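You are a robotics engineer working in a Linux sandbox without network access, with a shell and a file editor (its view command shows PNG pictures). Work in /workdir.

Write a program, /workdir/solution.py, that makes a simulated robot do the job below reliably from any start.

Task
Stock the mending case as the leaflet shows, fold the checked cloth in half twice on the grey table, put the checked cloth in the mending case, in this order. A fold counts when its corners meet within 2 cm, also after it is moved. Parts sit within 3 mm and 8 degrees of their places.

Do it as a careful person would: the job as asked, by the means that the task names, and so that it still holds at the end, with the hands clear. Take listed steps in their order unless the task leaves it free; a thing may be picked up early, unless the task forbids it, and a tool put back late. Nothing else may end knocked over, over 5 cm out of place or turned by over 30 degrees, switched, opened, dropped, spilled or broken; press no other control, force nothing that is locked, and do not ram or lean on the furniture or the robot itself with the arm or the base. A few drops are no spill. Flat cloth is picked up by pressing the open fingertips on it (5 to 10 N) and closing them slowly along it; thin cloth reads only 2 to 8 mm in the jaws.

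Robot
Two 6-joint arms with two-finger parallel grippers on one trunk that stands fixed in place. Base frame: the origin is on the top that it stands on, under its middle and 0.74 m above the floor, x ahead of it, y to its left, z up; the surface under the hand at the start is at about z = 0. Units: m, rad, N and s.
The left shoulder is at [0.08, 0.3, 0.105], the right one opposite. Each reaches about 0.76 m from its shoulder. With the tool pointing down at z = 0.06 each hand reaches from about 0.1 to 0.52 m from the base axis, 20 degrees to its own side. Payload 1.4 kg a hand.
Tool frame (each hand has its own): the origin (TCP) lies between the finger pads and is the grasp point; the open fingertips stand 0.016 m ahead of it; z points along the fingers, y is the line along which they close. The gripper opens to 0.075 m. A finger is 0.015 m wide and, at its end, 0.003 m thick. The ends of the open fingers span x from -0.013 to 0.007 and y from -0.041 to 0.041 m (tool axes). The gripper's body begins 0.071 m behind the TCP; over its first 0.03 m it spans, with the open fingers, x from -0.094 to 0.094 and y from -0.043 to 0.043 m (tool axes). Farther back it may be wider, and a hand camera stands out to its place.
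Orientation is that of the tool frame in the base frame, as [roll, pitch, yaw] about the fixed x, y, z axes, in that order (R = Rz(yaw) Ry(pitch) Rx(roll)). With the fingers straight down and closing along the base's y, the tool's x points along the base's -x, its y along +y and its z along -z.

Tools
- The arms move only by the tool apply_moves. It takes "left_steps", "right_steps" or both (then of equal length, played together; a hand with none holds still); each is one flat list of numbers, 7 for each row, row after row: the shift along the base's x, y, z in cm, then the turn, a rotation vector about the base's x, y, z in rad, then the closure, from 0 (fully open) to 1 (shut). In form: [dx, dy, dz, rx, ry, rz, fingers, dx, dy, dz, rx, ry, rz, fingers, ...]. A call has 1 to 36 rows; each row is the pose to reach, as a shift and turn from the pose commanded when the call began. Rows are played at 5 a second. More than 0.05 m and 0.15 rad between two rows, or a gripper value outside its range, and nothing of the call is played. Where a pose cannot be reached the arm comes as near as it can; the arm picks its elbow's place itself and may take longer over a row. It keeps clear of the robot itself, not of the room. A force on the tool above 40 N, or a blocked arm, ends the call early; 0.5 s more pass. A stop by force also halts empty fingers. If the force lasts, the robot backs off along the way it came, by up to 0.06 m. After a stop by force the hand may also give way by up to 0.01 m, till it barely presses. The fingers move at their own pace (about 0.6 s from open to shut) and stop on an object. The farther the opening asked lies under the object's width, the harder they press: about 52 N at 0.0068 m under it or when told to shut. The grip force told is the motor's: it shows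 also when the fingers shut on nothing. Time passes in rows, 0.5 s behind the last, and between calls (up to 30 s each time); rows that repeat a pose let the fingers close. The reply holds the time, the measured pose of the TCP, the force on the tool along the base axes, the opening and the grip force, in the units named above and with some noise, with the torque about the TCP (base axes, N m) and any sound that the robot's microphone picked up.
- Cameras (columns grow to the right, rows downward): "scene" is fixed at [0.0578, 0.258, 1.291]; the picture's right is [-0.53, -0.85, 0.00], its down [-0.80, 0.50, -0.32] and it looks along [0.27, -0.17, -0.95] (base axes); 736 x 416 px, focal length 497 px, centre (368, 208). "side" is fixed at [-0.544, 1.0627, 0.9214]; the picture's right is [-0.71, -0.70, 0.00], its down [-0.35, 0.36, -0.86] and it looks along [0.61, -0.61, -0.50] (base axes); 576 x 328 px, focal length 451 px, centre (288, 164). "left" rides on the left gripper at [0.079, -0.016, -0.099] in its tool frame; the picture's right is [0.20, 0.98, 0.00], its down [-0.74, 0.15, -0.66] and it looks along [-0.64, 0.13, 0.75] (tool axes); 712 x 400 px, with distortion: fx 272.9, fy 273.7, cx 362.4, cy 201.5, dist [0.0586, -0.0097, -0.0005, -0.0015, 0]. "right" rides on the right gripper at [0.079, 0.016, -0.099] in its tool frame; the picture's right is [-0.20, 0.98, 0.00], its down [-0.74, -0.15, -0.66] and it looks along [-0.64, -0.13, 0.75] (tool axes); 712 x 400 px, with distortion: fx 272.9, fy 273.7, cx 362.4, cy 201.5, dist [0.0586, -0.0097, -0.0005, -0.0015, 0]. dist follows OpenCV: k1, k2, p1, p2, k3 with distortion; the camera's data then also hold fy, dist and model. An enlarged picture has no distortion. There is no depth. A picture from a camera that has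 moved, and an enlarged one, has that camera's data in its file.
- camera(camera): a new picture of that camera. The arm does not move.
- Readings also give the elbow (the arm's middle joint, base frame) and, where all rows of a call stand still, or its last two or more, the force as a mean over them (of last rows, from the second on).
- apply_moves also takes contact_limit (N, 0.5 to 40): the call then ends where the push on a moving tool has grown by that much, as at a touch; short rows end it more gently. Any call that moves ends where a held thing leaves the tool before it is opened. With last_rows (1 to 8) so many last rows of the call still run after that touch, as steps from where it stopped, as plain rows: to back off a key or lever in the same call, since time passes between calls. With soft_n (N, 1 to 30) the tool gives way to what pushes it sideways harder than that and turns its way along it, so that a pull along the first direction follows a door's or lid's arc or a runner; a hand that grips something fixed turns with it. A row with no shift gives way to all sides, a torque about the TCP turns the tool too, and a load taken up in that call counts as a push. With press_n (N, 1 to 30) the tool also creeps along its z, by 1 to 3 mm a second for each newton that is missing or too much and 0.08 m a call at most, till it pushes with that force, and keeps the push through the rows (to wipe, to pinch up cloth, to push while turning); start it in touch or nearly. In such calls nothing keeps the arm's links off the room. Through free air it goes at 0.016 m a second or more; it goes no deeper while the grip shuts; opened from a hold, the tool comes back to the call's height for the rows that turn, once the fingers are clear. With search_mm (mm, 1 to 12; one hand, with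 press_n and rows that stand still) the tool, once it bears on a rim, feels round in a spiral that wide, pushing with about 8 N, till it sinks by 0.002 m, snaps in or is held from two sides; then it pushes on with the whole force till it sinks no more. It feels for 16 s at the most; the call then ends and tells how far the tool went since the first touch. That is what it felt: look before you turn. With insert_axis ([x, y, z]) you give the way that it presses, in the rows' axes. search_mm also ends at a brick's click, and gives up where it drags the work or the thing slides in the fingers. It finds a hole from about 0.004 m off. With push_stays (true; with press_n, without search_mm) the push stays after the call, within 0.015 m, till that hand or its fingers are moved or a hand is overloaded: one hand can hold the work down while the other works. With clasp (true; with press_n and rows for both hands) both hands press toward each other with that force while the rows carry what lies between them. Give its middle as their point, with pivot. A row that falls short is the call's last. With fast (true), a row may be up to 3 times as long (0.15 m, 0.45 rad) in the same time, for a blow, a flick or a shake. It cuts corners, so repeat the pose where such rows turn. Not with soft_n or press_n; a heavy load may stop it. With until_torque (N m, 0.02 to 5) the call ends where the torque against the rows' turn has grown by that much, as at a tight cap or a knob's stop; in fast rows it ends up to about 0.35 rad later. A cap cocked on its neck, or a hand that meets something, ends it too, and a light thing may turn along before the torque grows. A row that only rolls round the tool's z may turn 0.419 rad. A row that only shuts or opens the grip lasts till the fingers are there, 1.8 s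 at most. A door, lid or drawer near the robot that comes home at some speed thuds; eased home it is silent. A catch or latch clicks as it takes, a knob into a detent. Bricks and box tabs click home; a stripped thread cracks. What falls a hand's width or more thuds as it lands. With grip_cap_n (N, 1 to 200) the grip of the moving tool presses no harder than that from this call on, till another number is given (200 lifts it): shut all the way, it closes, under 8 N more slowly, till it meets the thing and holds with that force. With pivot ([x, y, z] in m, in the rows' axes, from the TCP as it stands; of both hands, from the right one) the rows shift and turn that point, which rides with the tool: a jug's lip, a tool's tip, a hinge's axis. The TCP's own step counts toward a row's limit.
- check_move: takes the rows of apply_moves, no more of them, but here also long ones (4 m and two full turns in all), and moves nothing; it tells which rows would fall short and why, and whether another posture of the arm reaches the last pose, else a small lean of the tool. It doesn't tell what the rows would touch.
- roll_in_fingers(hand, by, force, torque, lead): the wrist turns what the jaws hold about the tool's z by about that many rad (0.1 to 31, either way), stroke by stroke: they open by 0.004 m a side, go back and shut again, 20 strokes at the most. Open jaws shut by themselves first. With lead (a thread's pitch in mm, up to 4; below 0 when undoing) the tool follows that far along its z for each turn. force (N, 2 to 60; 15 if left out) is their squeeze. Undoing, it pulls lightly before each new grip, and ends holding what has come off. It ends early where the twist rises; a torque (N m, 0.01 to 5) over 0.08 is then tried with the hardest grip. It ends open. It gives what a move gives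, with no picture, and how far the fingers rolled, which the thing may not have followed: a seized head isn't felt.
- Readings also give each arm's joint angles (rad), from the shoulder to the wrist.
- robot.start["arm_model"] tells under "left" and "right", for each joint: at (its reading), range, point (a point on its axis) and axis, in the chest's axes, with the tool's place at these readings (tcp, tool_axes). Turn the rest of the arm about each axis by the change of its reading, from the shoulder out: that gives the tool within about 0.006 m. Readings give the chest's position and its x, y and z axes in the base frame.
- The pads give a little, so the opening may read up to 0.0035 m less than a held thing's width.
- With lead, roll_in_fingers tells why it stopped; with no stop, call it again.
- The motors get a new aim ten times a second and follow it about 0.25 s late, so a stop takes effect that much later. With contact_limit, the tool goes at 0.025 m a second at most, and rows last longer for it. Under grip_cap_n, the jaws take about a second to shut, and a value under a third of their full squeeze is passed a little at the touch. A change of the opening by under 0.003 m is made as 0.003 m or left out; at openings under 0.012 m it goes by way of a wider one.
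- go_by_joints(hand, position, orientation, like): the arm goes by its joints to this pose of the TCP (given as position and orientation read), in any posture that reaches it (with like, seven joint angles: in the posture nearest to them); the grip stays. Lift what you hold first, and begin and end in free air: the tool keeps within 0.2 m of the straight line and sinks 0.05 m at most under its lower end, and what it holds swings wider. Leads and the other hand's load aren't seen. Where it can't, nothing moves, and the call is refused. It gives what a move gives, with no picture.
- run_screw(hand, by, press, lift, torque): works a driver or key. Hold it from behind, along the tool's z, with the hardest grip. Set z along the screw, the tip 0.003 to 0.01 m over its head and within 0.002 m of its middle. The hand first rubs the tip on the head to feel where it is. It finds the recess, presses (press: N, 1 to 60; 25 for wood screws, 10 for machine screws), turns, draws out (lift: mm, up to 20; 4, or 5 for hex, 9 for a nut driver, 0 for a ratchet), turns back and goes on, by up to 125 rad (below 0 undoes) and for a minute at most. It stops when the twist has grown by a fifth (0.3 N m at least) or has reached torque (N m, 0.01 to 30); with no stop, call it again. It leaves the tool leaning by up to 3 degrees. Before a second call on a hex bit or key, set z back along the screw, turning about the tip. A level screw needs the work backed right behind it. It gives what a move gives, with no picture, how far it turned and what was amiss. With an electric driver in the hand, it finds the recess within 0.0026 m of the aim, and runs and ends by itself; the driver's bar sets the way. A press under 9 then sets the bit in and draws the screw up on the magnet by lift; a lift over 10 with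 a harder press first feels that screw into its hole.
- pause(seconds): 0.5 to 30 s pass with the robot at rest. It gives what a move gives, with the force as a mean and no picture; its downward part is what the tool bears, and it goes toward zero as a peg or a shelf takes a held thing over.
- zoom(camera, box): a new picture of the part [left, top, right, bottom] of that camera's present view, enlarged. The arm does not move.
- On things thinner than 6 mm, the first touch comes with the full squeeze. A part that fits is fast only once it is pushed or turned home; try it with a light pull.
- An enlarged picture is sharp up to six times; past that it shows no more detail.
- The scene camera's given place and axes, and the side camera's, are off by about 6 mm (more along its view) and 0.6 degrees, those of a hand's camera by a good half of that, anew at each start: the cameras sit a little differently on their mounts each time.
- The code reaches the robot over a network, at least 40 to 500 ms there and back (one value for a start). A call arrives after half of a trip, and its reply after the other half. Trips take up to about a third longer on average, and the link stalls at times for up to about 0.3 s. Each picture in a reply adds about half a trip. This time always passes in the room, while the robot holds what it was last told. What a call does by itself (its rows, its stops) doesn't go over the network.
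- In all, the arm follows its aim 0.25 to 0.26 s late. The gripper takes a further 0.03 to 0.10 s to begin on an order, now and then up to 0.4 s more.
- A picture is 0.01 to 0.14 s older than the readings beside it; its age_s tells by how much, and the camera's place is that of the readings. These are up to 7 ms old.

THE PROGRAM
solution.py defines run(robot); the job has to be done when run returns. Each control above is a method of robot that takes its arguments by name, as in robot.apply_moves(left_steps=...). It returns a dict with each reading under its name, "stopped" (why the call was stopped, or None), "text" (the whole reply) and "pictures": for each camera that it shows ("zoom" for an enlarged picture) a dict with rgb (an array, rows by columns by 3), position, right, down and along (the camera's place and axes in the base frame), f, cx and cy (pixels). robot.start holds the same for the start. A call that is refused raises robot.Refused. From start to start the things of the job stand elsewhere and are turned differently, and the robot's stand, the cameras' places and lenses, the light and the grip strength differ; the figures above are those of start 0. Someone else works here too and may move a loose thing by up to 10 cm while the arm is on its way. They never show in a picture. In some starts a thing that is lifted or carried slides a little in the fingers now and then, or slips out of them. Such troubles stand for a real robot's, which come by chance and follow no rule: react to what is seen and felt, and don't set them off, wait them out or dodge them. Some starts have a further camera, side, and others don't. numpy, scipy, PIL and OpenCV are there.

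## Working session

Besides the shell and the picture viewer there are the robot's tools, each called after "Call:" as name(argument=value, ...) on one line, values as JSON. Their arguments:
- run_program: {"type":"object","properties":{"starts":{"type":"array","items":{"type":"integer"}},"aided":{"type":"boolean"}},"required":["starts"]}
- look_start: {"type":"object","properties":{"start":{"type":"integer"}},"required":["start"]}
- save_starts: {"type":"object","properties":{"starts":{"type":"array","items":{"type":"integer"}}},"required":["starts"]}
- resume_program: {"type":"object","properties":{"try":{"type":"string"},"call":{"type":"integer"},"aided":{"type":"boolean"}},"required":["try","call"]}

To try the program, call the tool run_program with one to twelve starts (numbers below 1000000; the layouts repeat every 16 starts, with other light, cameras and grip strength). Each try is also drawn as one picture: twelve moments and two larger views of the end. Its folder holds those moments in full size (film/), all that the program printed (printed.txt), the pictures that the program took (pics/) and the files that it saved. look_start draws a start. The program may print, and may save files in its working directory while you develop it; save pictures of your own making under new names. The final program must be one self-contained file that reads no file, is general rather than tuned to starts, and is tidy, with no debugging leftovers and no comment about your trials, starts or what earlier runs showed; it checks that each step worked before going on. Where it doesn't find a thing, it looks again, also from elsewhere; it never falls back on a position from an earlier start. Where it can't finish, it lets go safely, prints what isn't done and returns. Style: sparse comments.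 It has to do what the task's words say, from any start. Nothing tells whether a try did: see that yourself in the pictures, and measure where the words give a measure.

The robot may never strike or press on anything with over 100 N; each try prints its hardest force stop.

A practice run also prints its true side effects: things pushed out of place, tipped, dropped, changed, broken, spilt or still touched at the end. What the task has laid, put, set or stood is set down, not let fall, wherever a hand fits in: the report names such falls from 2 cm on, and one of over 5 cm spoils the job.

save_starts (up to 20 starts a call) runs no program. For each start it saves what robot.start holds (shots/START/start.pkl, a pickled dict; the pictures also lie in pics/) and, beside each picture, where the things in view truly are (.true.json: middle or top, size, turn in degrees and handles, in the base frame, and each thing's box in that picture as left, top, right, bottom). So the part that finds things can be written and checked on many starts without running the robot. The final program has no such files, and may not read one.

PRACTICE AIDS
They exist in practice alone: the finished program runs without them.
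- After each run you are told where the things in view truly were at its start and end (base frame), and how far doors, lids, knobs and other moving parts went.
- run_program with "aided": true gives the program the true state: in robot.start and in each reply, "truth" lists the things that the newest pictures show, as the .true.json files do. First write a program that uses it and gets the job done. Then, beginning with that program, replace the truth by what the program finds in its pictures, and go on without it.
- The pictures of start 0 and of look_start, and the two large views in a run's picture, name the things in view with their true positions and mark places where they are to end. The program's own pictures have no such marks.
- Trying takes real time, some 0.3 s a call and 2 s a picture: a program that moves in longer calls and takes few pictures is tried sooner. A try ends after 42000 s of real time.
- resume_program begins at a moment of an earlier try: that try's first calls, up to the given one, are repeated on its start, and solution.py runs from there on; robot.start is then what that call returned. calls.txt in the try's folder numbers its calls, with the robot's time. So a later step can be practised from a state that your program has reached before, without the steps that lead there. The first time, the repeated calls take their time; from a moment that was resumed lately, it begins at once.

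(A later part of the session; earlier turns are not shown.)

View /workdir/v/a.png

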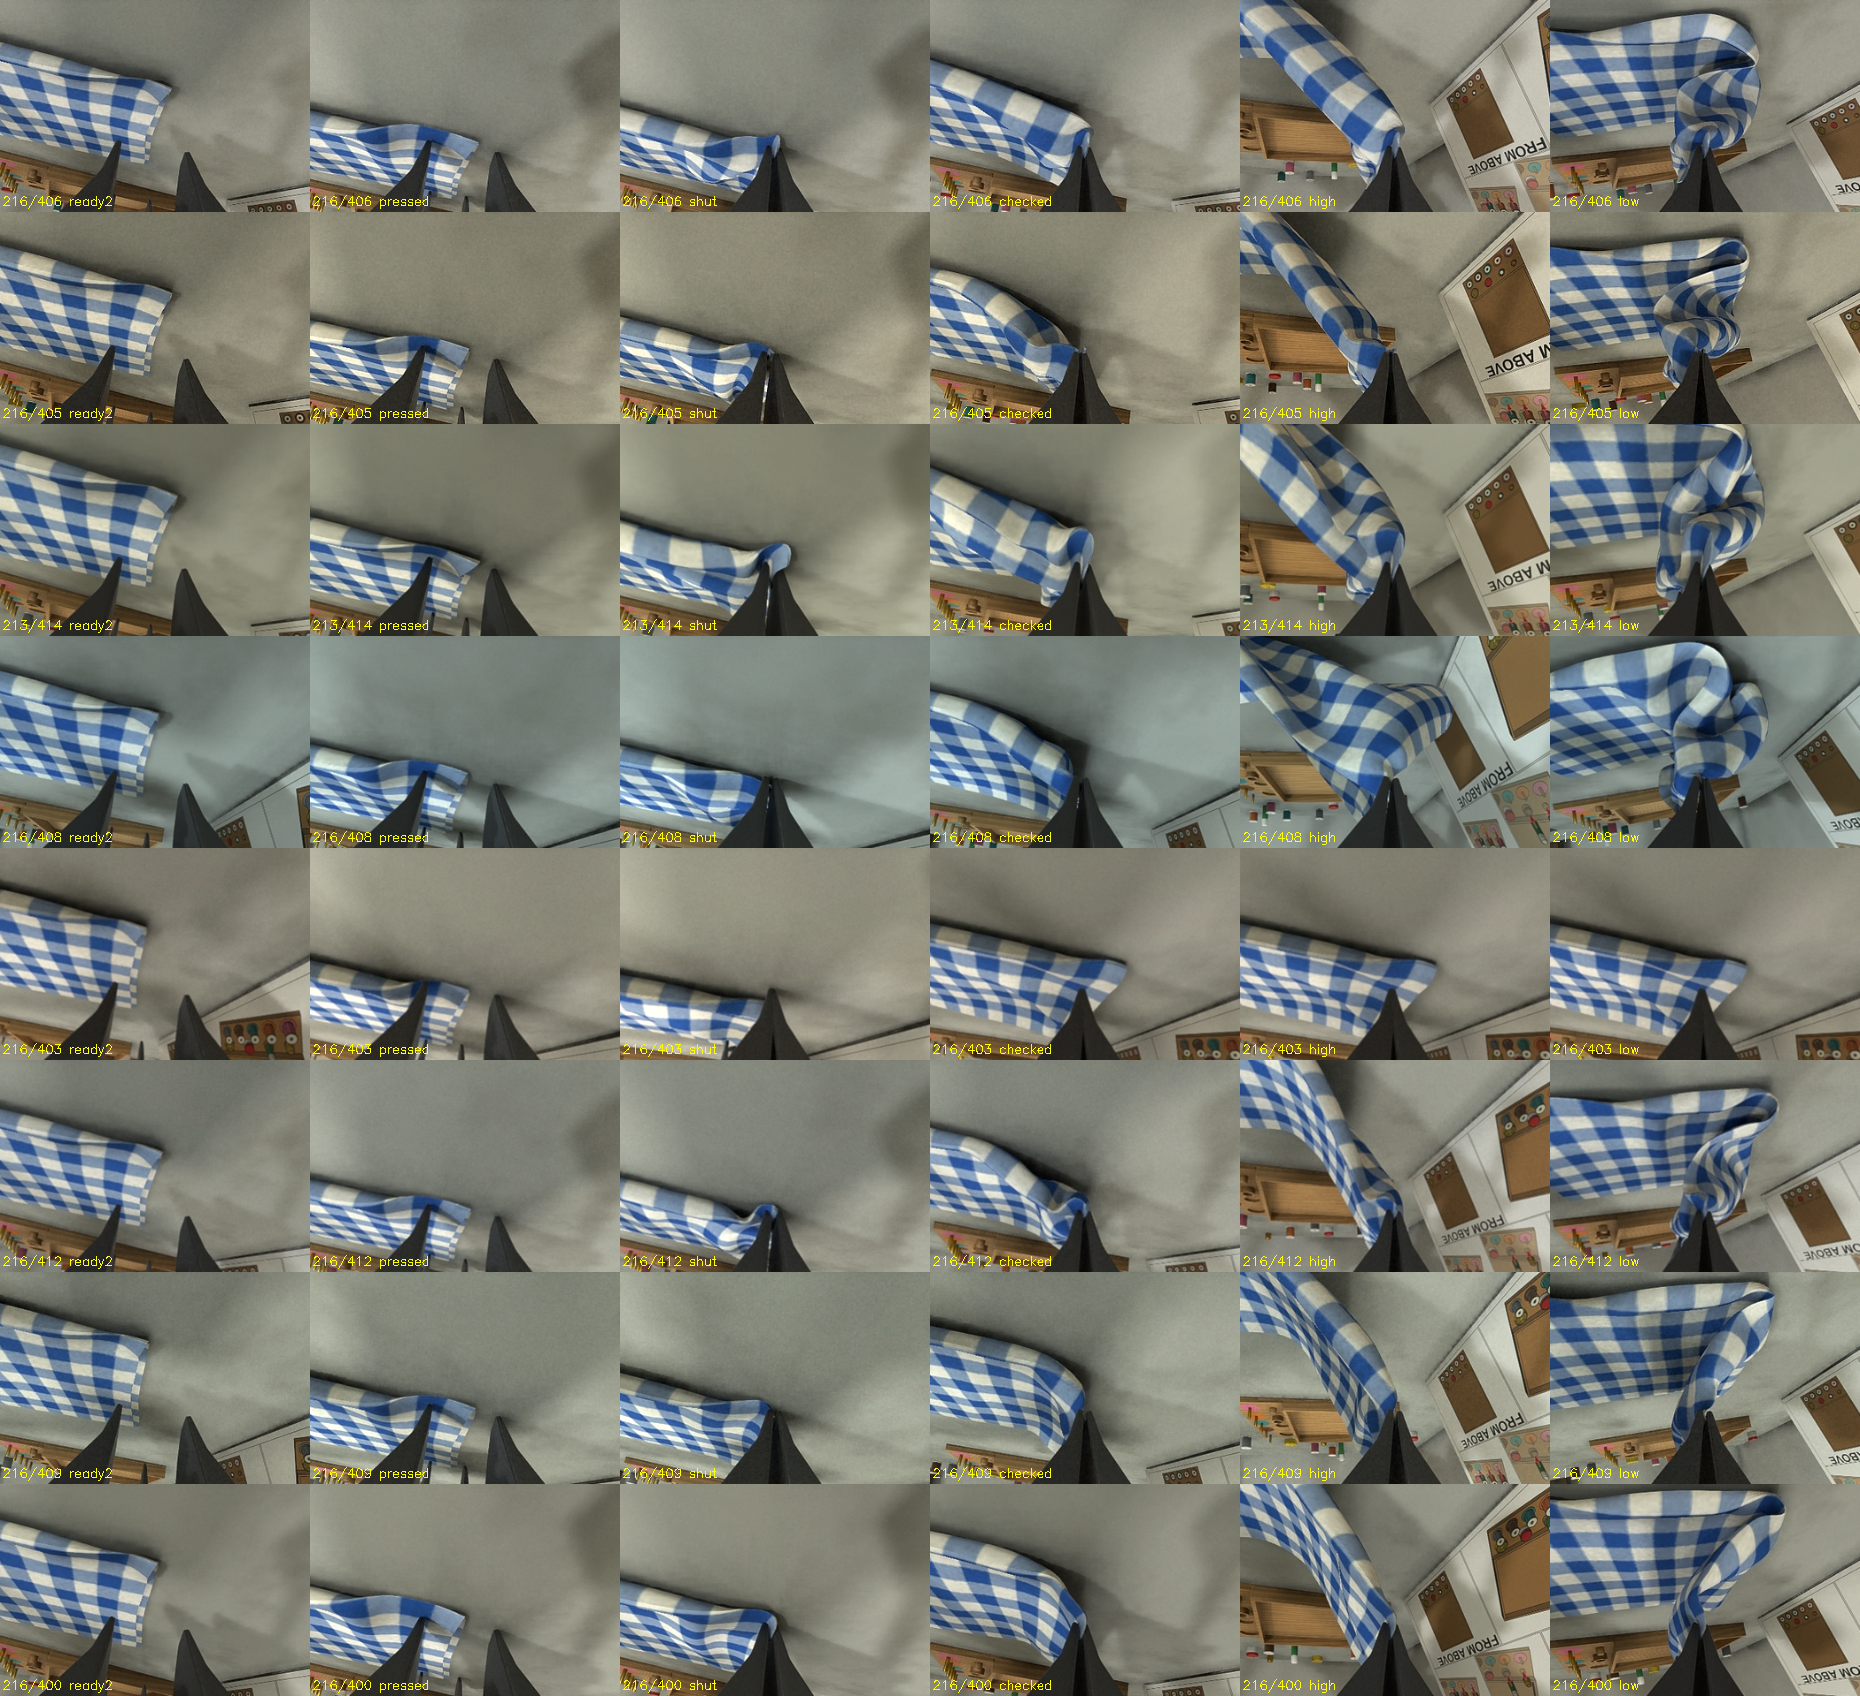

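```bash
cd /workdir; grep -n "class SecondFold" src/7_cloth.py; awk '/class SecondFold/,/^class (Stow|Cloth)/' src/7_cloth.py | head -190
```

```text
315:class SecondFold(Fold):
class SecondFold(Fold):
    """The far end is turned over onto the near one. The right hand has the corners, the left one the first fold."""
    PINCH_AT, INSETS, SPLAYS, FORCE = 0, (.028, .025), (.6, .55), 14
    DEPTHS, PUSHES = (.024, .028), (2, 2.5)
    TILT, LANDING = .35, -.0225
    PEEK, LIFT = (.03, .035), (.03, .08)
    HIGH = (-.17, .12, .1), (-.17, .17, .2)
    DOWN = (-.185, .115, .3), (-.15, .112, TILT), (-.11, .095, TILT), (-.085, .075, TILT)
    NEAR = (-.085, .05, TILT), (-.069, .035, TILT)

    def overview(self):
        return self.rig.look(np.vstack([corner + grid([-.1, .1], [-.1, .1], [0]) for corner in self.corners.values()]))

    def see_corners(self, arms, toward):
        """The raised first fold looks askew, and nearer to the other corner than it is."""
        overview, left = self.overview(), self.rig.left
        for arm in arms:
            corner = find_corner([arm.look(), overview], self.corners[arm], toward * self.onward, self.inward(arm),
                                 turned=arm is not left)
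            if corner is None:
                raise Trouble('a corner of the cloth is not where it should be')
            arm is left and dev('NOTE width', (self.corners[self.rig.right] - corner) @ self.inward(arm) * 1000)  #D
            self.corners[arm] = corner - .013 * (arm is left) * self.inward(arm)
            dev_corner(arm, self.corners[arm])  #D
        if left in arms and abs(self.spacing() - CLOTH / 2) > .04:
            raise Trouble('the folded cloth has not the width that it should have')

    def pinch(self, arms, attempt):
        """Gather the edge between one fingertip on the cloth and one that sweeps in, a step lower, from beside it."""
        depths, pushes = self.by_hand(np.add(self.DEPTHS, .002 * attempt)), self.by_hand(self.PUSHES)
        opening = max(depths.values()) + .008

        def tool(arm, height, gap):
            return self.tool(arm, depths[arm], height, -.0022 / max(gap, .025), -gap)

        def pressed(arm, gap):
            return arm.pressing(shifted(tool(arm, 0, gap), .005 * self.onward), self.FORCE, pushes[arm] * self.onward)

        for arm in arms:
            arm.set_opening(opening)
        self.rig.carry({arm: [tool(arm, .04, opening)] for arm in arms})
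        self.see_corners(arms, 1)
        self.within_reach()
        for arm in arms:
            arm.settle(tool(arm, .012, opening))
        self.press({arm: tool(arm, 0, opening) for arm in arms})
        self.rig.play({arm: ([pressed(arm, opening)], None) for arm in arms})
        dev_now(self.rig, 'loaded')  #D
        squeeze(self.rig, arms, pressed, opening)
        dev_now(self.rig, 'shut'); dev_look(arms)  #D
        self.rig.carry({arm: [shifted(arm.tool, height * Z) for height in (0, .012)] for arm in arms}, .006)

    def pin_and_open(self, onward, toward, opening, arms):
        """Hold the cloth down with one finger while the other one opens, a little higher, onward or back."""
        openings = np.r_[0, 0, np.linspace(0, opening, 7)]
        forces = np.minimum(2 * np.arange(9), PIN_FORCE)
        self.rig.play({arm: ([arm.pressing(self.tool(arm, onward + min(toward, 0) * gap, 0, -.07 * toward, gap), force)
                              for gap, force in zip(openings, forces)], openings) for arm in arms})
        self.rig.carry({arm: [shifted(arm.tool, height * Z) for height in (.006, .05)] for arm in arms}, .008)
        dev_now(self.rig, 'open')  #D

    def missed(self):
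        """The right hand has also missed where the lower layer stays behind on the table."""
        right = self.rig.right
        self.go(*[self.PEEK] * 2)
        behind = tip(right.tool) + grid(span(.006, .002) - .026, span(.03, .002)) @ [self.onward, self.inward(right)]
        covered = (cloth_evidence([right.look()], self.rig.room.grounded(behind)) > 0).mean()
        dev('NOTE behind', covered); dev_now(self.rig, 'checked'); dev_look(self.arms)  #D
        arms = [arm for arm in self.arms if arm in self.empty_hands() or arm is right and covered > .12]
        if arms:
            self.go((.026, .014), (.026, .006))
            self.pin_and_open(.03, -1, .042, arms)
        return arms

    def track_lying_end(self, reach, lag):
        """Follow the lying end, which the pull drags along and turns. The left hand lags by this share of the turn."""
        left, right = self.arms
        views = [self.overview(), right.look()]
        corner = find_corner(views, self.corners[right], -self.onward, self.inward(right), reach)
        dev_corner(right, corner)  #D
        if corner is not None:
            turn = edge_turn(views, corner, self.inward(right))
            across = rot((1 - lag) * turn * Z) @ (self.corners[left] - self.corners[right])
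            self.corners, self.onward = {left: corner + across, right: corner}, rot(turn * Z) @ self.onward
            self.lags[left] += lag * turn
            dev('NOTE heading', heading(-self.onward))  #D

    def shortfall(self, sign):
        """How much less cloth than usual lies beyond the right fingers, as the stripes behind them tell."""
        right = self.rig.right
        spot = flat(tip(right.tool)) - .055 * self.onward - .008 * self.inward(right) + .016 * Z
        expected = 6 * (2.2 * LAYER - right.gap)
        phase = sign * stripe_phase(right.look(), spot, -self.onward) / np.exp(1j * PI * expected / CHECK)
        return expected + np.angle(phase + 1e-9) * CHECK / PI

    def pull_to_end(self):
        """Pull level, so that the new fold rolls on, and return where to land.

        An upper half that tows the lower one is lifted off it.
        """
        right, onward, usual, towed, shortfalls = self.rig.right, -.058, self.LANDING, 0, []
        for _ in range(7):
            self.settle(onward, .021, self.TILT)
            before = self.corners[right]
            self.track_lying_end(.03, lag=1)
            if not shortfalls:
                second_stripe = self.corners[right] - .02 * self.onward + .025 * self.inward(right)
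                sign = -np.sign(stripe_phase(right.look(), second_stripe + 2 * LAYER * Z, -self.onward).real)
            shortfalls.append(self.shortfall(sign))
            # Cloth is short where the outer layer alone has slipped, so the inner one would overshoot.
            landing = usual + min(np.median(shortfalls[-3:]) * np.array([.45, .85]))
            moved = (self.corners[right] - before) @ self.onward
            onward, towed = onward - moved, towed + moved
            dev('NOTE roll', onward * 1000, moved * 1000, 'landing', landing * 1000, shortfalls[-1] * 820); dev_now(self.rig, 'pull')  #D
            if onward > landing - .006:
                break
            onward = min(onward + .02, landing - .003)
            if towed > .011:
                self.go((-.058, .075, self.TILT), (-.048, .055, self.TILT), (min(onward, -.036), .033, self.TILT))
                usual, towed = self.LANDING - .003, 0
        return landing

    def make(self, beside):
        self.rig.take_places({arm: shifted(self.tool(arm, .05, .05), -.07 * self.inward(arm)) for arm in self.arms}, .04)
        self.take_up()
        self.go(self.LIFT)
        middle = self.middle() + (.28 - self.middle()[0]) / self.onward[0] * self.onward
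        self.square_up(middle + max(beside[1] + .13 - middle[1], 0) * Y, self.onward, .005)
        dev('NOTE aside', (beside[1] + .13 - middle[1]) * 1000, heading(-self.onward))  #D
        dev_now(self.rig, 'lift'); dev_look(self.arms)  #D
        self.go(*self.HIGH)
        self.splays = self.by_hand((.68, .44))
        dev_now(self.rig, 'high'); dev_look(self.arms)  #D
        self.go(*self.DOWN)
        dev_now(self.rig, 'low'); dev_look(self.arms)  #D
        self.square_up(self.middle() + .04 * self.onward, self.onward)
        self.track_lying_end(.05, lag=0)
        # The first pinch sweeps the loose corners inward.
        rightward = -.001 if self.pinched_again else .006
        self.insets = self.by_hand(np.add(self.INSETS, (rightward - .002, -rightward)))
        dev_held(self.arms)  #D
        self.go(*self.NEAR)
        landing = self.pull_to_end()
        self.settle(landing, .01, self.TILT)
        dev_now(self.rig, 'down'); dev_step(self)  #D
        self.let_go(landing, .01, self.TILT)
        dev_step(self)  #D
        self.stroke_open(landing)
        self.leave()
        return Sheet(pose(self.corners[self.rig.right] + CLOTH / 4 * (X + Y)), [CLOTH / 2, CLOTH / 2])

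    def stroke(self, onward, length):
        self.go(*[(onward - .012, .05, -.08)] * 3, opening=0)
        self.go((onward - .012, .014, -.08), (onward, .008, -.08), step=.008)
        self.pin_and_open(onward, 1, length, self.arms)

    def stroke_open(self, onward):
        """The pinched ridge lies folded back. It is stroked flat, and once more toward the loose corners."""
        left, right = self.arms
        self.insets = {left: .022, right: .042}
        self.stroke(onward - .02, .066)
        dev_step(self)  #D
        self.leave()
        self.see_corners([right], -1)
        right.stand_aside(self.corners[right] + grid(span(.12, .04), span(.12, .04), [0]))
        self.arms, self.corners[left], self.insets[left], self.splays[left] = [left], self.corners[right], 0, .1
        self.lags[left] = -PI / 4
        left.travel(self.tool(left, -.07, .05))
        self.stroke(-.058, .072)


TOW_PATH = [(.11, -.015), (.07, -.01), (.035, -.005), (0, 0), (-.055, .018), (-.102, -.008), (-.106, -.055), (-.086, -.095)]


def astride(corner, lean, inward, height, gap):
    """The pose over a corner with the inner fingertip at this place and the outer one a little lower."""
    turn = rot(-.003 / max(gap + .003, .024) * Y)
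    return corner @ at_tip([inward, 0, height] - gap / 2 * turn @ X, turn @ hand_down(-PI / 2, lean))


class Folder:
    """Folds the cloth and lays it in the case."""

    def __init__(self, rig):
        self.rig, self.room, self.failures = rig, rig.room, 0
        self.sheet = self.peak = self.depth = None
        self.beside = max(self.tray[1, 3] + .15, .55 * self.tray[1, 3] + .08) * Y

    @property
    def tray(self):
```

```bash
cd /workdir; sed -n '/^class Fold/,/^class FirstFold/p' src/7_cloth.py | grep -v '#D'; sed -n '/def fold_twice/,/^    def /p' src/7_cloth.py | grep -v '#D'
```

```text
class Fold:
    """Each hand has its poses from a corner on its own side of the cloth: onward along that side, inward and up."""

    def __init__(self, rig, sheet):
        self.rig, self.arms = rig, rig.arms
        edge, length, width = min(sheet.edges(), key=lambda each: each[0][0, 0])
        self.onward = edge[:3, 0]
        middle = place(edge) + self.PINCH_AT * length * self.onward
        self.corners = {arm: middle - width / 2 * self.inward(arm) for arm in self.arms}
        self.insets, self.splays, self.lags = map(self.by_hand, (self.INSETS, self.SPLAYS, (0., 0.)))
        self.pinched_again = False

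    def by_hand(self, values):
        return dict(zip(self.rig.arms, values))

    def inward(self, arm):
        return np.cross(Z, self.onward) * (1 if arm is self.rig.left else -1)

    def tool(self, arm, onward, height, tilt=0., opening=0.):
        """The pose with the rear fingertip at this place from the hand's corner; a tilt points the fingers back."""
        turn = rot(tilt * np.cross(Z, self.onward))
        matrix = turn @ hand_down(heading(self.inward(arm)), self.splays[arm])
        point = self.insets[arm] * self.inward(arm) + onward * self.onward + (height + .006 * abs(matrix[2, 0])) * Z
        return pose(self.corners[arm], rot(-self.lags[arm] * Z)) @ at_tip(point + opening / 2 * turn @ self.onward, matrix)

    def go(self, *stops, arms=None, step=.012, opening=None):
        self.rig.carry({arm: [self.tool(arm, *stop) for stop in stops] for arm in arms or self.arms}, step, opening)

    def settle(self, *stop, arms=None):
        for arm in arms or self.arms:
            arm.settle(self.tool(arm, *stop), .008)

    def middle(self):
        return np.mean([*self.corners.values()], 0)

    def spacing(self):
        return norm(self.corners[self.rig.left] - self.corners[self.rig.right])

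    def square_up(self, middle, onward, stretch=0.):
        spacing, self.onward = self.spacing() + stretch, onward
        self.corners = {arm: middle - spacing / 2 * self.inward(arm) for arm in self.arms}

    def within_reach(self):
        """Splay the hands as far as they need to reach their corners; returns whether that is enough."""
        for arm in self.arms:
            while not arm.reaches(np.array([self.tool(arm, 0, height, -.015) for height in (-.01, .02)]), .08).all():
                self.splays[arm] += .04
                if self.splays[arm] > .82:
                    return False
        return True

    def press(self, tools):
        self.rig.play({arm: ([arm.pressing(tool, self.FORCE * share) for share in (0, .3, .6, 1, 1)], None)
                       for arm, tool in tools.items()})

    def empty_hands(self):
        return [arm for arm in self.arms if arm.gap < 1.2 * LAYER]

    def take_up(self):
        arms = self.arms
        for attempt in range(4):
            self.pinch(arms, attempt)
            arms = self.missed()
            if not arms:
                return
            self.pinched_again |= self.rig.right in arms
        raise Trouble('the fingers did not catch the cloth')

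    def let_go(self, onward, height, tilt):
        """Open the fingers on the table and draw them off the pinched ridge."""
        gaps = np.array([.008, .014, .02, .02])
        self.rig.play({arm: ([self.tool(arm, onward + gap / 2, height, tilt, -gap) for gap in gaps], gaps)
                       for arm in self.arms})
        stops = (onward + .022, .02, tilt, -.02), (onward + .035, .05, .2, -.02)
        self.draw_off({arm: [self.tool(arm, *stop) for stop in stops] for arm in self.arms}, .006)

    def draw_off(self, ways, step=.012):
        """Empty hands that are stopped on these ways, as near the trunk, rise straight up instead."""
        try:
            self.rig.carry(ways, step)
        except Stopped:
            self.rig.carry({arm: [shifted(arm.goal, (way[-1] - arm.goal)[2, 3] * Z)] for arm, way in ways.items()}, step)

    def leave(self):
        self.draw_off({arm: [shifted(arm.goal, .02 * Z), shifted(arm.goal, .05 * Z - .06 * self.inward(arm))]
                       for arm in self.arms})


class FirstFold(Fold):
class Folder:
    """Folds the cloth and lays it in the case."""

    def __init__(self, rig):
        self.rig, self.room, self.failures = rig, rig.room, 0
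        self.sheet = self.peak = self.depth = None
        self.beside = max(self.tray[1, 3] + .15, .55 * self.tray[1, 3] + .08) * Y

    @property
    def tray(self):
        return self.room.case @ pose(TRAY_MIDDLE, rot(PI / 2 * Z))

    def survey(self):
        """See all of the cloth, with a hand camera too where the scene camera's sight is blocked or too slanting."""
        rig = self.rig
        unseen = area = self.sheet.points(.04) if self.sheet else self.room.free_spots(.05)
        direction, views = self.sheet.frame[:3, 0] if self.sheet else X, []
        for attempt in range(6):
            if attempt < 2:
                rig.stand_aside(area)
                views = [rig.look(area + .3 * (area - area.mean(0)))]
            else:
                views += rig.look_closer(unseen)
            self.sheet = find_sheet(views, self.room, direction)
            unseen = area = self.sheet.points(.015) if self.sheet else self.room.free_spots(.05)
            if self.sheet:
                steepness = unit(place(rig.scene.frame) - area.mean(0))[2]
                slanting = attempt < 3 and self.sheet.folds() != 0 and steepness < .85
                unseen = area[cloth_evidence(views[1:] if slanting else views, area) == 0]
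                if len(unseen) <= .02 * attempt * len(area):
                    return self.sheet
        raise Trouble('the cloth was not found')

    def slides(self, goal, turn):
        """Fingertip spots, drift and turn of slides toward the goal, best first. An open cloth needs both hands."""
        rig, sheet, middle = self.rig, self.sheet, place(self.sheet.frame)
        long = sheet.size > .75 * CLOTH
        across = Y if long.all() else sheet.frame[:3, long.argmax()] * np.sign(sheet.frame[1, long.argmax()])
        choices = []
        for part, detour in product(turn * np.array([1, .75, .5, 0]), np.outer([0, .014, .04], abs(turn) * (X + .6 * Y))):
            drift = rot(-part / 2 * Z) @ (goal + detour - middle) / np.sinc(part / 2 / PI)
            left_over = .12 * abs(turn - part) + .5 * norm(detour)
            if long.any():
                lead = .06 * unit(drift)[0] * long.all()
                pair = middle + np.outer([.12, -.12], across)
                choices += [(left_over + abs(ahead - lead) / 2, dict(zip(rig.arms, pair + ahead * X)), drift, part)
                            for ahead in span(.06 if long.all() else .03, .03)]
            if not long.all():
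                choices += [(left_over + misfit + .01 * norm(spot - place(arm.root)), {arm: spot}, fitting, part)
                            for misfit, spot, fitting in sheet.tows(drift, part) for arm in rig.arms]
        return [choice[1:] for choice in sorted(choices, key=lambda choice: choice[0])]

    def plan_slides(self, goal, turn):
        """The cloth's motions and the hands' ways for the slides that there is room for."""
        def room_round(points):
            return np.minimum(self.room.distance(points), body_distance(points)).min()

        def ways_for(arm, points, turns):
            for twist in (0, .5, -.5, 1, -1):
                yaws = heading(arm.outward(points.mean(0))) + turns - turns.mean() + twist
                way = np.array(arm.leaning(at_tip(points, hand_down(yaws))))
                if arm.clearance(shifted(way, (.01 + points[0, 2]) * Z), 0, alone=True).min() > .012:
                    yield way

        def apart(ways):
            joints = [backward(arm.root, way) for arm, way in zip(self.rig.arms, ways)]
            return min(self.rig.left.apart(*joints).min(), .04) if ways[1:] else .04

        area, offered = self.sheet.points(-.008) + .012 * Z, []
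        for spots, drift, part in self.slides(goal, turn):
            if offered.count(set(spots)) == (2 if self.sheet.folds() else 5):
                continue
            motions = self.sheet.arc(drift, part)
            tracks = {arm: self.room.grounded(apply(motions, [spot])[:, 0]) for arm, spot in spots.items()}
            if any(abs(norm(flat(track - place(arm.root))) - .39).max() > .2 for arm, track in tracks.items()):
                continue
            if room_round(apply(motions, area)) < min(room_round(area) - .005, .005):
                continue
            ways = max(product(*(ways_for(arm, track, heading(motions[:, :3, 0])) for arm, track in tracks.items())),
                       key=apart, default=None)
            if ways and apart(ways) > .02:
                offered.append(set(spots))
                yield motions, dict(zip(spots, ways))

    def slide(self, goal, turn):
        """Slide the cloth along an arc under the fingertips."""
        rig, part_way = self.rig, .35 * goal + .65 * place(self.sheet.frame)
        for motions, ways in chain(self.plan_slides(goal, turn), self.plan_slides(part_way, turn)):
            with suppress(Trouble):
                for arm in rig.arms:
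                    if arm not in ways:
                        arm.stand_aside(apply(motions[::4], self.sheet.points(.05)).reshape(-1, 3))
                rig.take_places({arm: arm.raised(way[0], .05) for arm, way in ways.items()}, 0)
                if rig.allows({arm: [*way, arm.raised(way[-1], .06)] for arm, way in ways.items()}):
                    break
        else:
            raise Trouble('there is no room to slide the cloth')
        rig.carry({arm: [shifted(way[0], .01 * Z)] for arm, way in ways.items()})
        try:
            rig.play({arm: ([arm.pressing(tool, min(2 * row, 3)) for row, tool in enumerate(way)], None)
                      for arm, way in ways.items()})
        finally:
            distances = sum(norm(flat(tip(way[:-3]) - tip(arm.tool))) for arm, way in ways.items())
            self.sheet.frame = motions[distances.argmin()] @ self.sheet.frame
        between = np.mean([place(arm.root) for arm in ways], 0)
        for arm in sorted(ways, key=lambda arm: -arm.tool[0, 3]):
            away = .13 * (place(arm.root) - between)
            rig.carry({arm: [shifted(ways[arm][-1], lift) for lift in (.014 * Z, .05 * Z + away)]})
        self.survey()

    def arrange(self, goal, yaw, play=.016):
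        for attempt in range(7):
            turn = rotvec(pose(goal, rot(yaw * Z)) @ inverse(self.sheet.frame))[2]
            if max(.13 * abs(turn), norm(place(self.sheet.frame) - goal)) < play + .003 * attempt:
                return
            self.slide(goal, turn)
        raise Trouble('the cloth does not slide')

    def fold(self, kind):
        if kind is FirstFold:
            self.sheet = self.sheet.facing(X)
            self.arrange(self.beside + [.3, .16, 0], 0, .03)
        else:
            # Where the case is near, the strip lies aslant, so that the right hand reaches it and lands clear of the case.
            slant = np.clip(4 * self.beside[1] + .2, 0, .22)
            self.arrange(np.array([.28 - .18 * slant, min(self.beside[1] + .14, .135), 0]), slant - PI / 2)
        fold = kind(self.rig, self.sheet)
        if not fold.within_reach():
            raise Trouble('the cloth is out of reach')
        self.sheet = fold.make(self.beside)
        self.survey()

    def fold_twice(self):
        folds = self.survey().folds()
        while folds != 2:
            if folds is None:
                raise Trouble('the cloth does not lie flat and square')
            self.fold((FirstFold, SecondFold)[folds])
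            if self.sheet.folds() != folds + 1:
                raise Trouble('a fold did not come out right')
            folds += 1
        self.sheet = self.sheet.facing(X)

    def pinch_peak(self, arm):
        """Take hold of the corner where both folds meet. Returns its frame, with x along the diagonal."""
        peak = min(self.sheet.corners(), key=lambda corner: norm(place(corner) - self.peak)) @ pose(0 * Z, rot(PI / 4 * Z))
        peak[:3, 3], opening = self.room.grounded(place(peak)), .053 + .004 * self.failures
        leans = np.arange(0, .9, .02)
        tools = astride(peak, leans, .045, .025, opening)
        lean = leans[(arm.reaches(tools, .08) + np.minimum(arm.clearance(tools, opening), .015)).argmax()]
        arm.set_opening(opening)
        arm.travel(*arm.leaning([astride(peak, lean, .045, .05, opening)]))
        spots = grid(np.arange(-.02, .06, .001), span(.03, .001), [.003])
        covered = spots[cloth_evidence([arm.look()], apply(peak, spots)) > 0, 0]
        if len(covered) < 100 or covered[12] < -.015:
            raise Trouble('the folded cloth is not where it was seen')
        self.depth = depth = covered[12] + opening - .021
        arm.settle(astride(peak, lean, depth, .025, opening))
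        arm.follow([arm.pressing(astride(peak, lean, depth, height, opening), share * PEAK_FORCE)
                    for height, share in ((.014, 0), (.008, 0), (.004, .3), (.004, .7), (.004, 1), (.004, 1))])
        squeeze(self.rig, [arm], lambda _, gap: arm.pressing(
            astride(peak, lean, depth + min(opening - gap, .01), .004, gap), PEAK_FORCE), opening, 0, 25)
        with suppress(Stopped):
            self.rig.carry({arm: [shifted(arm.tool, height * Z) for height in (0, .035)]})
        if arm.gap < .7 * LAYER:
            raise Trouble('the fingers did not catch the folded cloth')
        return peak

    def watch_case(self):
        follow_case(self.rig, [self.sheet.points(.02) + WALL_TOP * Z])

    def tow(self, peak, stop, height):
        """Tow the cloth by its peak to the stop, unless that lies behind. Returns the peak's new frame."""
        if unit(flat(stop - place(peak))) @ peak[:3, 0] > .5 or norm(stop - place(peak)) < .005:
            return peak
        way = []
        for spot in np.linspace(flat(place(peak)) + stop * Z, stop, int(norm(stop - place(peak)) / .011) + 2)[1:]:
            peak = pose(spot, rot(heading(apply(peak, .15 * X) - spot) * Z))
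            way.append(peak @ at_tip([self.depth - .007, 0, height], hand_down(-PI / 2)))
        try:
            self.rig.carry({self.rig.right: way})
        finally:
            self.peak = tip(self.rig.right.tool)
        self.sheet.frame = peak @ pose(CLOTH / 8 ** .5 * X, rot(-PI / 4 * Z))
        return peak

    def draw_in(self):
        """Tow the cloth over the side wall of the case, and swing it round so that it ends square to the tray."""
        rig, arm = self.rig, self.rig.right
        rig.left.stand_aside(grid(np.linspace(.1, .55, 8), np.linspace(-.4, .2, 12), [0]))
        peak = self.pinch_peak(arm)
        for stop in TOW_PATH + TOW_PATH[-1:]:
            before = self.tray
            self.watch_case()
            pushes_wall = place(inverse(before) @ self.tray)[0] < -.012
            peak = self.tow(peak, apply(self.tray, [*stop, 0]), .083 if pushes_wall else .043)
        laid = shifted(arm.goal, apply(self.tray, [.002, .012, .013]) - flat(place(self.tray)) - tip(arm.goal) * Z)
        rig.carry({arm: [laid if arm.clearance([laid], .03)[0] > 0 else shifted(laid, .018 * Z)]})
        arm.follow([shifted(arm.goal, gap / 4 * Z) for gap in (.012, .02, .03)], [.012, .02, .03])
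        arm.withdraw()

    def overhang(self):
        self.watch_case()
        square = Sheet(inverse(self.tray) @ self.sheet.frame, [CLOTH / 2] * 2)
        return abs(square.points()[:, :2]).max() - (CASE_SIDE - WALL)

    def stow(self):
        if self.failures:
            self.survey()
        if self.peak is None:
            self.rig.stand_aside(self.room.case_area())
            self.watch_case()
            self.arrange(flat(apply(self.tray, [.275, .02, 0])), heading(-self.tray[:3, 0]), .025)
            self.peak = apply(self.sheet.frame, CLOTH / 4 * (X + Y))
        if self.overhang() > .09:
            self.draw_in()
            self.survey()
        for _ in range(4):
            if self.overhang() < .004:
                return
            askew = heading((inverse(self.tray) @ self.sheet.frame)[:3, 0])
            self.slide(flat(place(self.tray)), PI / 4 - (askew + PI / 4) % (PI / 2))
        if self.overhang() > .01:
            raise Trouble('the cloth does not lie inside the case')

    def recover(self):
        """Lower what the hands hold, open them and lift them clear."""
        for arm in self.rig.arms:
            arm.retake_aim()
        holding = [arm for arm in self.rig.arms if arm.opening < .002 and arm.gap > .7 * LAYER]
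        if holding:
            with suppress(*SETBACKS):
                self.rig.carry({arm: [shifted(arm.goal, min(.02 - tip(arm.goal)[2], 0) * Z)] for arm in holding})
        for arm in self.rig.arms:
            if arm in holding or tip(arm.tool)[2] < .04:
                with suppress(*SETBACKS):
                    arm.set_opening(max(arm.gap, .03))
                    arm.withdraw()

    def persist(self, step):
        for self.failures in range(5):
            try:
                return step()
            except SETBACKS as trouble:
                reason = trouble
                self.recover()
        raise reason
    def fold_twice(self):
        folds = self.survey().folds()
        while folds != 2:
            if folds is None:
                raise Trouble('the cloth does not lie flat and square')
            self.fold((FirstFold, SecondFold)[folds])
            if self.sheet.folds() != folds + 1:
                raise Trouble('a fold did not come out right')
            folds += 1
        self.sheet = self.sheet.facing(X)

    def pinch_peak(self, arm):
```

```bash
cd /workdir; cat t230.py; python3 t230.py '216_' | head -40
```

```text
"""t230.py REGEX : every fold-2 pinch, in strip axes (x onward = toward the lying end, y inward from the open edge)"""
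import sys,re,glob,numpy as np
def P(l):
    a,b=l.split('|'); g=lambda s:np.array([[float(v) for v in t.split(',')] for t in s.split() if t.count(',')==2]); return g(a),g(b)
ROWS=[]
for d in sorted(glob.glob('runs/*')):
    if not re.match(sys.argv[1],d[5:]): continue
    try: L=open(d+'/log.txt').read().splitlines()
    except: continue
    k=0
    for i,l in enumerate(L):
        if ' now checked' not in l: continue
        f=lambda tag:P([x for x in L[:i] if ' now '+tag in x][-1].split('now '+tag)[1])
        (C0,T0),(C1,T1),(C2,T2),(C3,T3)=f('pressed'),f('loaded'),f('shut'),P(l.split('now checked')[1])
        o=(C0[1]-C0[0])[:2]; o/=np.linalg.norm(o); n=np.array([o[1],-o[0]]); A=np.array([o,n]); q=lambda v:A@v[:2]
        beh=float([x for x in L[:i] if 'NOTE behind' in x][-1].split()[-1]); gap=[x for x in L[:i] if ' GAP ' in x][-1].split()[-1]
        s=lambda v:'%3.0f,%3.0f'%tuple(q(v))
        mv=[x for x in L[:i] if 'move r' in x and 'grip_cap' in x][-1]; nst=sum('left the tool' in x and 'move r' in x for x in L[max(0,i-30):i])
        ROWS.append(dict(name=d[5:8]+'/'+d[14:],k=k,beh=beh,tip=q(T0[1]-C0[0]),c30=q(C0[3]-C0[0]),m0=q(C2[0]-C0[0]),m3=q(C2[3]-C0[3]),m1=q(C2[1]-C0[1]),m2=q(C2[2]-C0[2]),mt=q(T2[1]-T0[1]),z3=C0[3,2],e0=q(C3[0]-T3[1]),e3=q(C3[3]-T3[1])))
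        if __name__=='__main__': print(d[5:8]+'/'+d[14:],k,'tip',s(T0[1]-C0[0]),'z%2.0f'%T0[1,2],'30',s(C0[3]-C0[0]),'z%2.0f'%C0[3,2],'| tip',s(T2[1]-T0[1]),'L',s(T2[0]-T0[0]),'c0',s(C2[0]-C0[0]),'c3',s(C2[3]-C0[3]),'c1',s(C2[1]-C0[1]),'c2',s(C2[2]-C0[2]),'| up c0',s(C3[0]-T3[1]),'%3.0f'%(C3[0,2]-T3[1,2]),'c3',s(C3[3]-T3[1]),'%3.0f'%(C3[3,2]-T3[1,2]),'gap',gap,'MISS' if beh>.12 else '')
        k+=1
216/400 0 tip  13, 21 z 1 30   5,  3 z 3 | tip  18,  2 L  14, -3 c0  24,  2 c3  18,  8 c1  -5, -1 c2  -3,  1 | up c0  -3,-23  -2 c3  -3,-14  15 gap 2.8 
216/401 0 tip  15, 26 z 2 30   6,  4 z 3 | tip  20,  2 L  11, -1 c0  26,  8 c3  24,  6 c1  -5,  5 c2  -7,  5 | up c0  -6,-21  -5 c3  -3,-18  12 gap 3.2 
216/403 0 tip  12, 27 z 2 30   7,  3 z 3 | tip  20, -1 L  -3, -0 c0  27,  6 c3  18,  3 c1  -3,  1 c2  -4,  1 | up c0  -1,-20   7 c3  -2,-21   7 gap 2.9 
216/403 1 tip  -1, 21 z18 30  -2, -1 z27 | tip   0,  0 L  -3, -0 c0   0,  0 c3   0,  0 c1   0,  0 c2   0,  0 | up c0  -0,-21   7 c3  -1,-22   8 gap 2.9 
216/403 2 tip   0, 21 z17 30  -1, -1 z26 | tip   0,  0 L  -1, -0 c0   0,  0 c3   0,  0 c1   0,  0 c2   0,  0 | up c0  -0,-20   7 c3  -1,-21   7 gap 2.9 
216/403 3 tip   2, 21 z18 30   2, -1 z27 | tip   0,  0 L  -1, -0 c0   0,  0 c3   0,  0 c1   0,  0 c2   0,  0 | up c0  -2,-21   6 c3  -0,-22   7 gap 2.9 
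216/403 4 tip  10, 28 z 2 30   2,  5 z 6 | tip  18, -0 L  -4, -1 c0  23,  5 c3  23,  0 c1   1,  1 c2   1,  1 | up c0   0,-24  14 c3   1,-24  15 gap 2.7 
216/403 5 tip   0, 23 z17 30   2,  0 z34 | tip   0,  0 L  -2, -1 c0   0,  0 c3   0,  0 c1   0,  0 c2   0,  0 | up c0  -0,-23  14 c3   1,-23  15 gap 2.7 
216/403 6 tip  -1, 22 z17 30   1, -1 z34 | tip   0,  0 L  -3, -0 c0   0, -1 c3   0,  0 c1   0,  0 c2   0,  0 | up c0   1,-23  14 c3   2,-23  16 gap 2.7 
216/403 7 tip   0, 24 z17 30   2,  0 z34 | tip   0,  0 L  -1, -0 c0   0,  0 c3   0,  0 c1   0,  0 c2   0,  0 | up c0  -0,-23  14 c3   1,-23  16 gap 2.7 
216/403 8 tip   8, 33 z 2 30   1,  9 z14 | tip  17,  0 L  -4, -1 c0  20,  5 c3  20,  3 c1  -2,  1 c2  -1,  2 | up c0  -2,-29  14 c3  -0,-23   3 gap 2.5 
216/403 9 tip   1, 29 z17 30   1,  7 z21 | tip   0,  0 L  -2,  1 c0   0,  0 c3   0,  0 c1   0,  0 c2   0,  0 | up c0  -2,-29  14 c3   0,-23   3 gap 2.5 
216/403 10 tip   2, 29 z18 30   2,  7 z22 | tip   0,  0 L  -2, -1 c0   0,  0 c3   0,  0 c1   0,  0 c2   0,  0 | up c0  -1,-29  13 c3   1,-23   2 gap 2.5 
216/403 11 tip   1, 29 z17 30   1,  7 z21 | tip   0,  0 L   0, -1 c0   0,  0 c3   0,  0 c1   0,  0 c2   0,  0 | up c0  -1,-29  14 c3   1,-23   3 gap 2.5 
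216/403 12 tip  10, 32 z 2 30   7,  9 z 5 | tip  15,  1 L  -3, -1 c0   1,  4 c3  13,  1 c1  -2, -0 c2  -3, -1 | up c0 -14,-35   6 c3  -1,-17   4 gap 2.9 
216/403 13 tip  15, 34 z17 30  14, 17 z22 | tip   0,  0 L  -1, -0 c0   1,  0 c3   0,  0 c1   0,  0 c2   0,  0 | up c0 -14,-36   6 c3  -0,-17   3 gap 2.9 
216/403 14 tip  15, 34 z17 30  14, 17 z22 | tip   0,  0 L  -2,  1 c0   0,  0 c3   0,  0 c1   0,  0 c2   0,  0 | up c0 -15,-35   6 c3  -1,-17   3 gap 2.9 
216/403 15 tip  15, 34 z17 30  14, 17 z21 | tip   0,  0 L  -2, -0 c0   0,  0 c3   0,  0 c1   0,  0 c2   0,  0 | up c0 -14,-36   6 c3  -0,-18   3 gap 2.9 
216/403 16 tip   8, 33 z 2 30   8, 14 z 8 | tip  16,  1 L  -4, -0 c0   7, 12 c3  13,  6 c1  -3, -2 c2  -6, -3 | up c0  -6,-34   7 c3  -1,-14   4 gap 3.0 
216/403 17 tip   8, 32 z18 30   7, 18 z23 | tip   0,  0 L  -3, -0 c0   0,  0 c3   0,  0 c1   0,  0 c2   0,  0 | up c0  -5,-35   6 c3  -0,-15   3 gap 3.0 
216/403 18 tip   7, 33 z19 30   6, 19 z24 | tip   0,  0 L  -1, -0 c0   0,  0 c3   0,  0 c1   0,  0 c2   0,  0 | up c0  -5,-34   6 c3  -1,-14   3 gap 3.0 
216/403 19 tip   8, 32 z16 30   8, 18 z21 | tip   0,  0 L  -1, -0 c0   0,  0 c3   0,  0 c1   0,  0 c2   0,  0 | up c0  -5,-35   6 c3  -0,-15   3 gap 3.0 
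216/404 0 tip  15, 23 z 2 30   7,  2 z 3 | tip  16,  2 L  12, -0 c0  26, 19 c3  19, 18 c1  -5, -1 c2  -8, -2 | up c0  -1, -8  12 c3  -1, -6  23 gap 3.1 
216/405 0 tip  14, 25 z 1 30   7,  3 z 3 | tip  20,  3 L  13, -3 c0  28, 12 c3  20, 15 c1  -7,  3 c2  -9,  2 | up c0  -1,-17  10 c3  -2,-12  23 gap 2.4 
216/406 0 tip  14, 24 z 0 30   5,  4 z 4 | tip  22,  4 L  16, -1 c0  30,  5 c3  24, 12 c1  -3,  4 c2  -4,  4 | up c0  -3,-22  -5 c3  -1,-11  13 gap 2.9 
216/408 0 tip  13, 21 z-0 30   7,  0 z 3 | tip  20,  5 L  13, -1 c0  25,  9 c3  19, 10 c1  -4,  3 c2  -5,  3 | up c0  -3,-17   3 c3  -2,-17  -1 gap 2.4 
216/409 0 tip  13, 24 z 1 30   7,  2 z 3 | tip  16,  2 L  16, -0 c0  23, 15 c3  16, 13 c1  -3,  1 c2  -5,  1 | up c0  -2,-13   3 c3  -2,-13  16 gap 2.7 
216/410 0 tip  15, 25 z 2 30   6,  3 z 3 | tip  18,  2 L  13, -1 c0  27, 12 c3  18, 11 c1  -5,  4 c2  -7,  2 | up c0  -3,-15   8 c3  -2,-13  23 gap 2.9 
216/410 1 tip   1, 15 z19 30  -0,  1 z43 | tip   0,  0 L  -2, -0 c0   0,  0 c3   0,  0 c1   0,  0 c2   0,  0 | up c0  -2,-16   9 c3  -2,-14  24 gap 2.7 
216/410 2 tip   2, 15 z19 30   1,  2 z44 | tip   0,  0 L  -2,  1 c0   0,  0 c3   0,  0 c1   0,  0 c2   0,  0 | up c0  -2,-15   8 c3  -1,-13  23 gap 2.7 
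216/410 3 tip   1, 15 z18 30   1,  2 z43 | tip   0,  0 L  -1,  1 c0   0,  0 c3   0,  0 c1   0,  0 c2   0,  0 | up c0  -2,-15   8 c3  -2,-13  23 gap 2.7 
216/410 4 tip  12, 30 z 1 30   3,  7 z19 | tip  18,  0 L  -4, -1 c0  17,  2 c3  19, -1 c1  -6, -3 c2  -7, -3 | up c0  -6,-31  10 c3  -3,-24  18 gap 2.5 
216/410 5 tip   7, 27 z17 30   6,  4 z36 | tip   0,  0 L  -4,  1 c0   0,  0 c3   0,  0 c1   0,  0 c2   0,  0 | up c0  -6,-30  11 c3  -2,-24  18 gap 2.5 
216/410 6 tip   8, 27 z17 30   7,  4 z36 | tip   0,  0 L  -3,  0 c0   0,  0 c3   0,  0 c1   0,  0 c2   0,  0 | up c0  -6,-30  11 c3  -2,-23  19 gap 2.5 
216/410 7 tip   8, 28 z19 30   7,  4 z38 | tip   0,  0 L  -1,  0 c0   0,  0 c3   0,  0 c1   0,  0 c2   0,  0 | up c0  -5,-31  11 c3  -2,-24  18 gap 2.5 
216/410 8 tip  13, 27 z 1 30   3,  7 z10 | tip  16,  0 L  -3,  0 c0  26,  5 c3  18,  3 c1   0,  0 c2   0,  0 | up c0 -29,-30 -21 c3  -4,-18   4 gap 7.3 MISS
216/410 9 tip  12, 25 z 1 30  -0, 14 z 8 | tip  19,  1 L  -3, -1 c0  20,  5 c3  24,  4 c1   1, -0 c2   1, -0 | up c0  -3,-26  11 c3  -2, -9   6 gap 2.7 
216/410 10 tip   6, 23 z16 30   4, 15 z24 | tip   0,  0 L  -2,  1 c0   0,  0 c3   0,  0 c1   0,  0 c2   0,  0 | up c0  -3,-25  12 c3  -3, -9   7 gap 2.7 
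216/410 11 tip   6, 24 z19 30   4, 16 z27 | tip   0,  0 L  -2,  1 c0   0,  0 c3   0,  0 c1   0,  0 c2   0,  0 | up c0  -4,-25  12 c3  -2, -8   7 gap 2.7 
216/410 12 tip  13, 25 z 1 30  -0, 14 z 9 | tip  15,  1 L  -5,  0 c0  13,  2 c3  20,  2 c1   0,  0 c2  -2, -2 | up c0  -1,-28  11 c3  -3,-11   7 gap 3.2 
```

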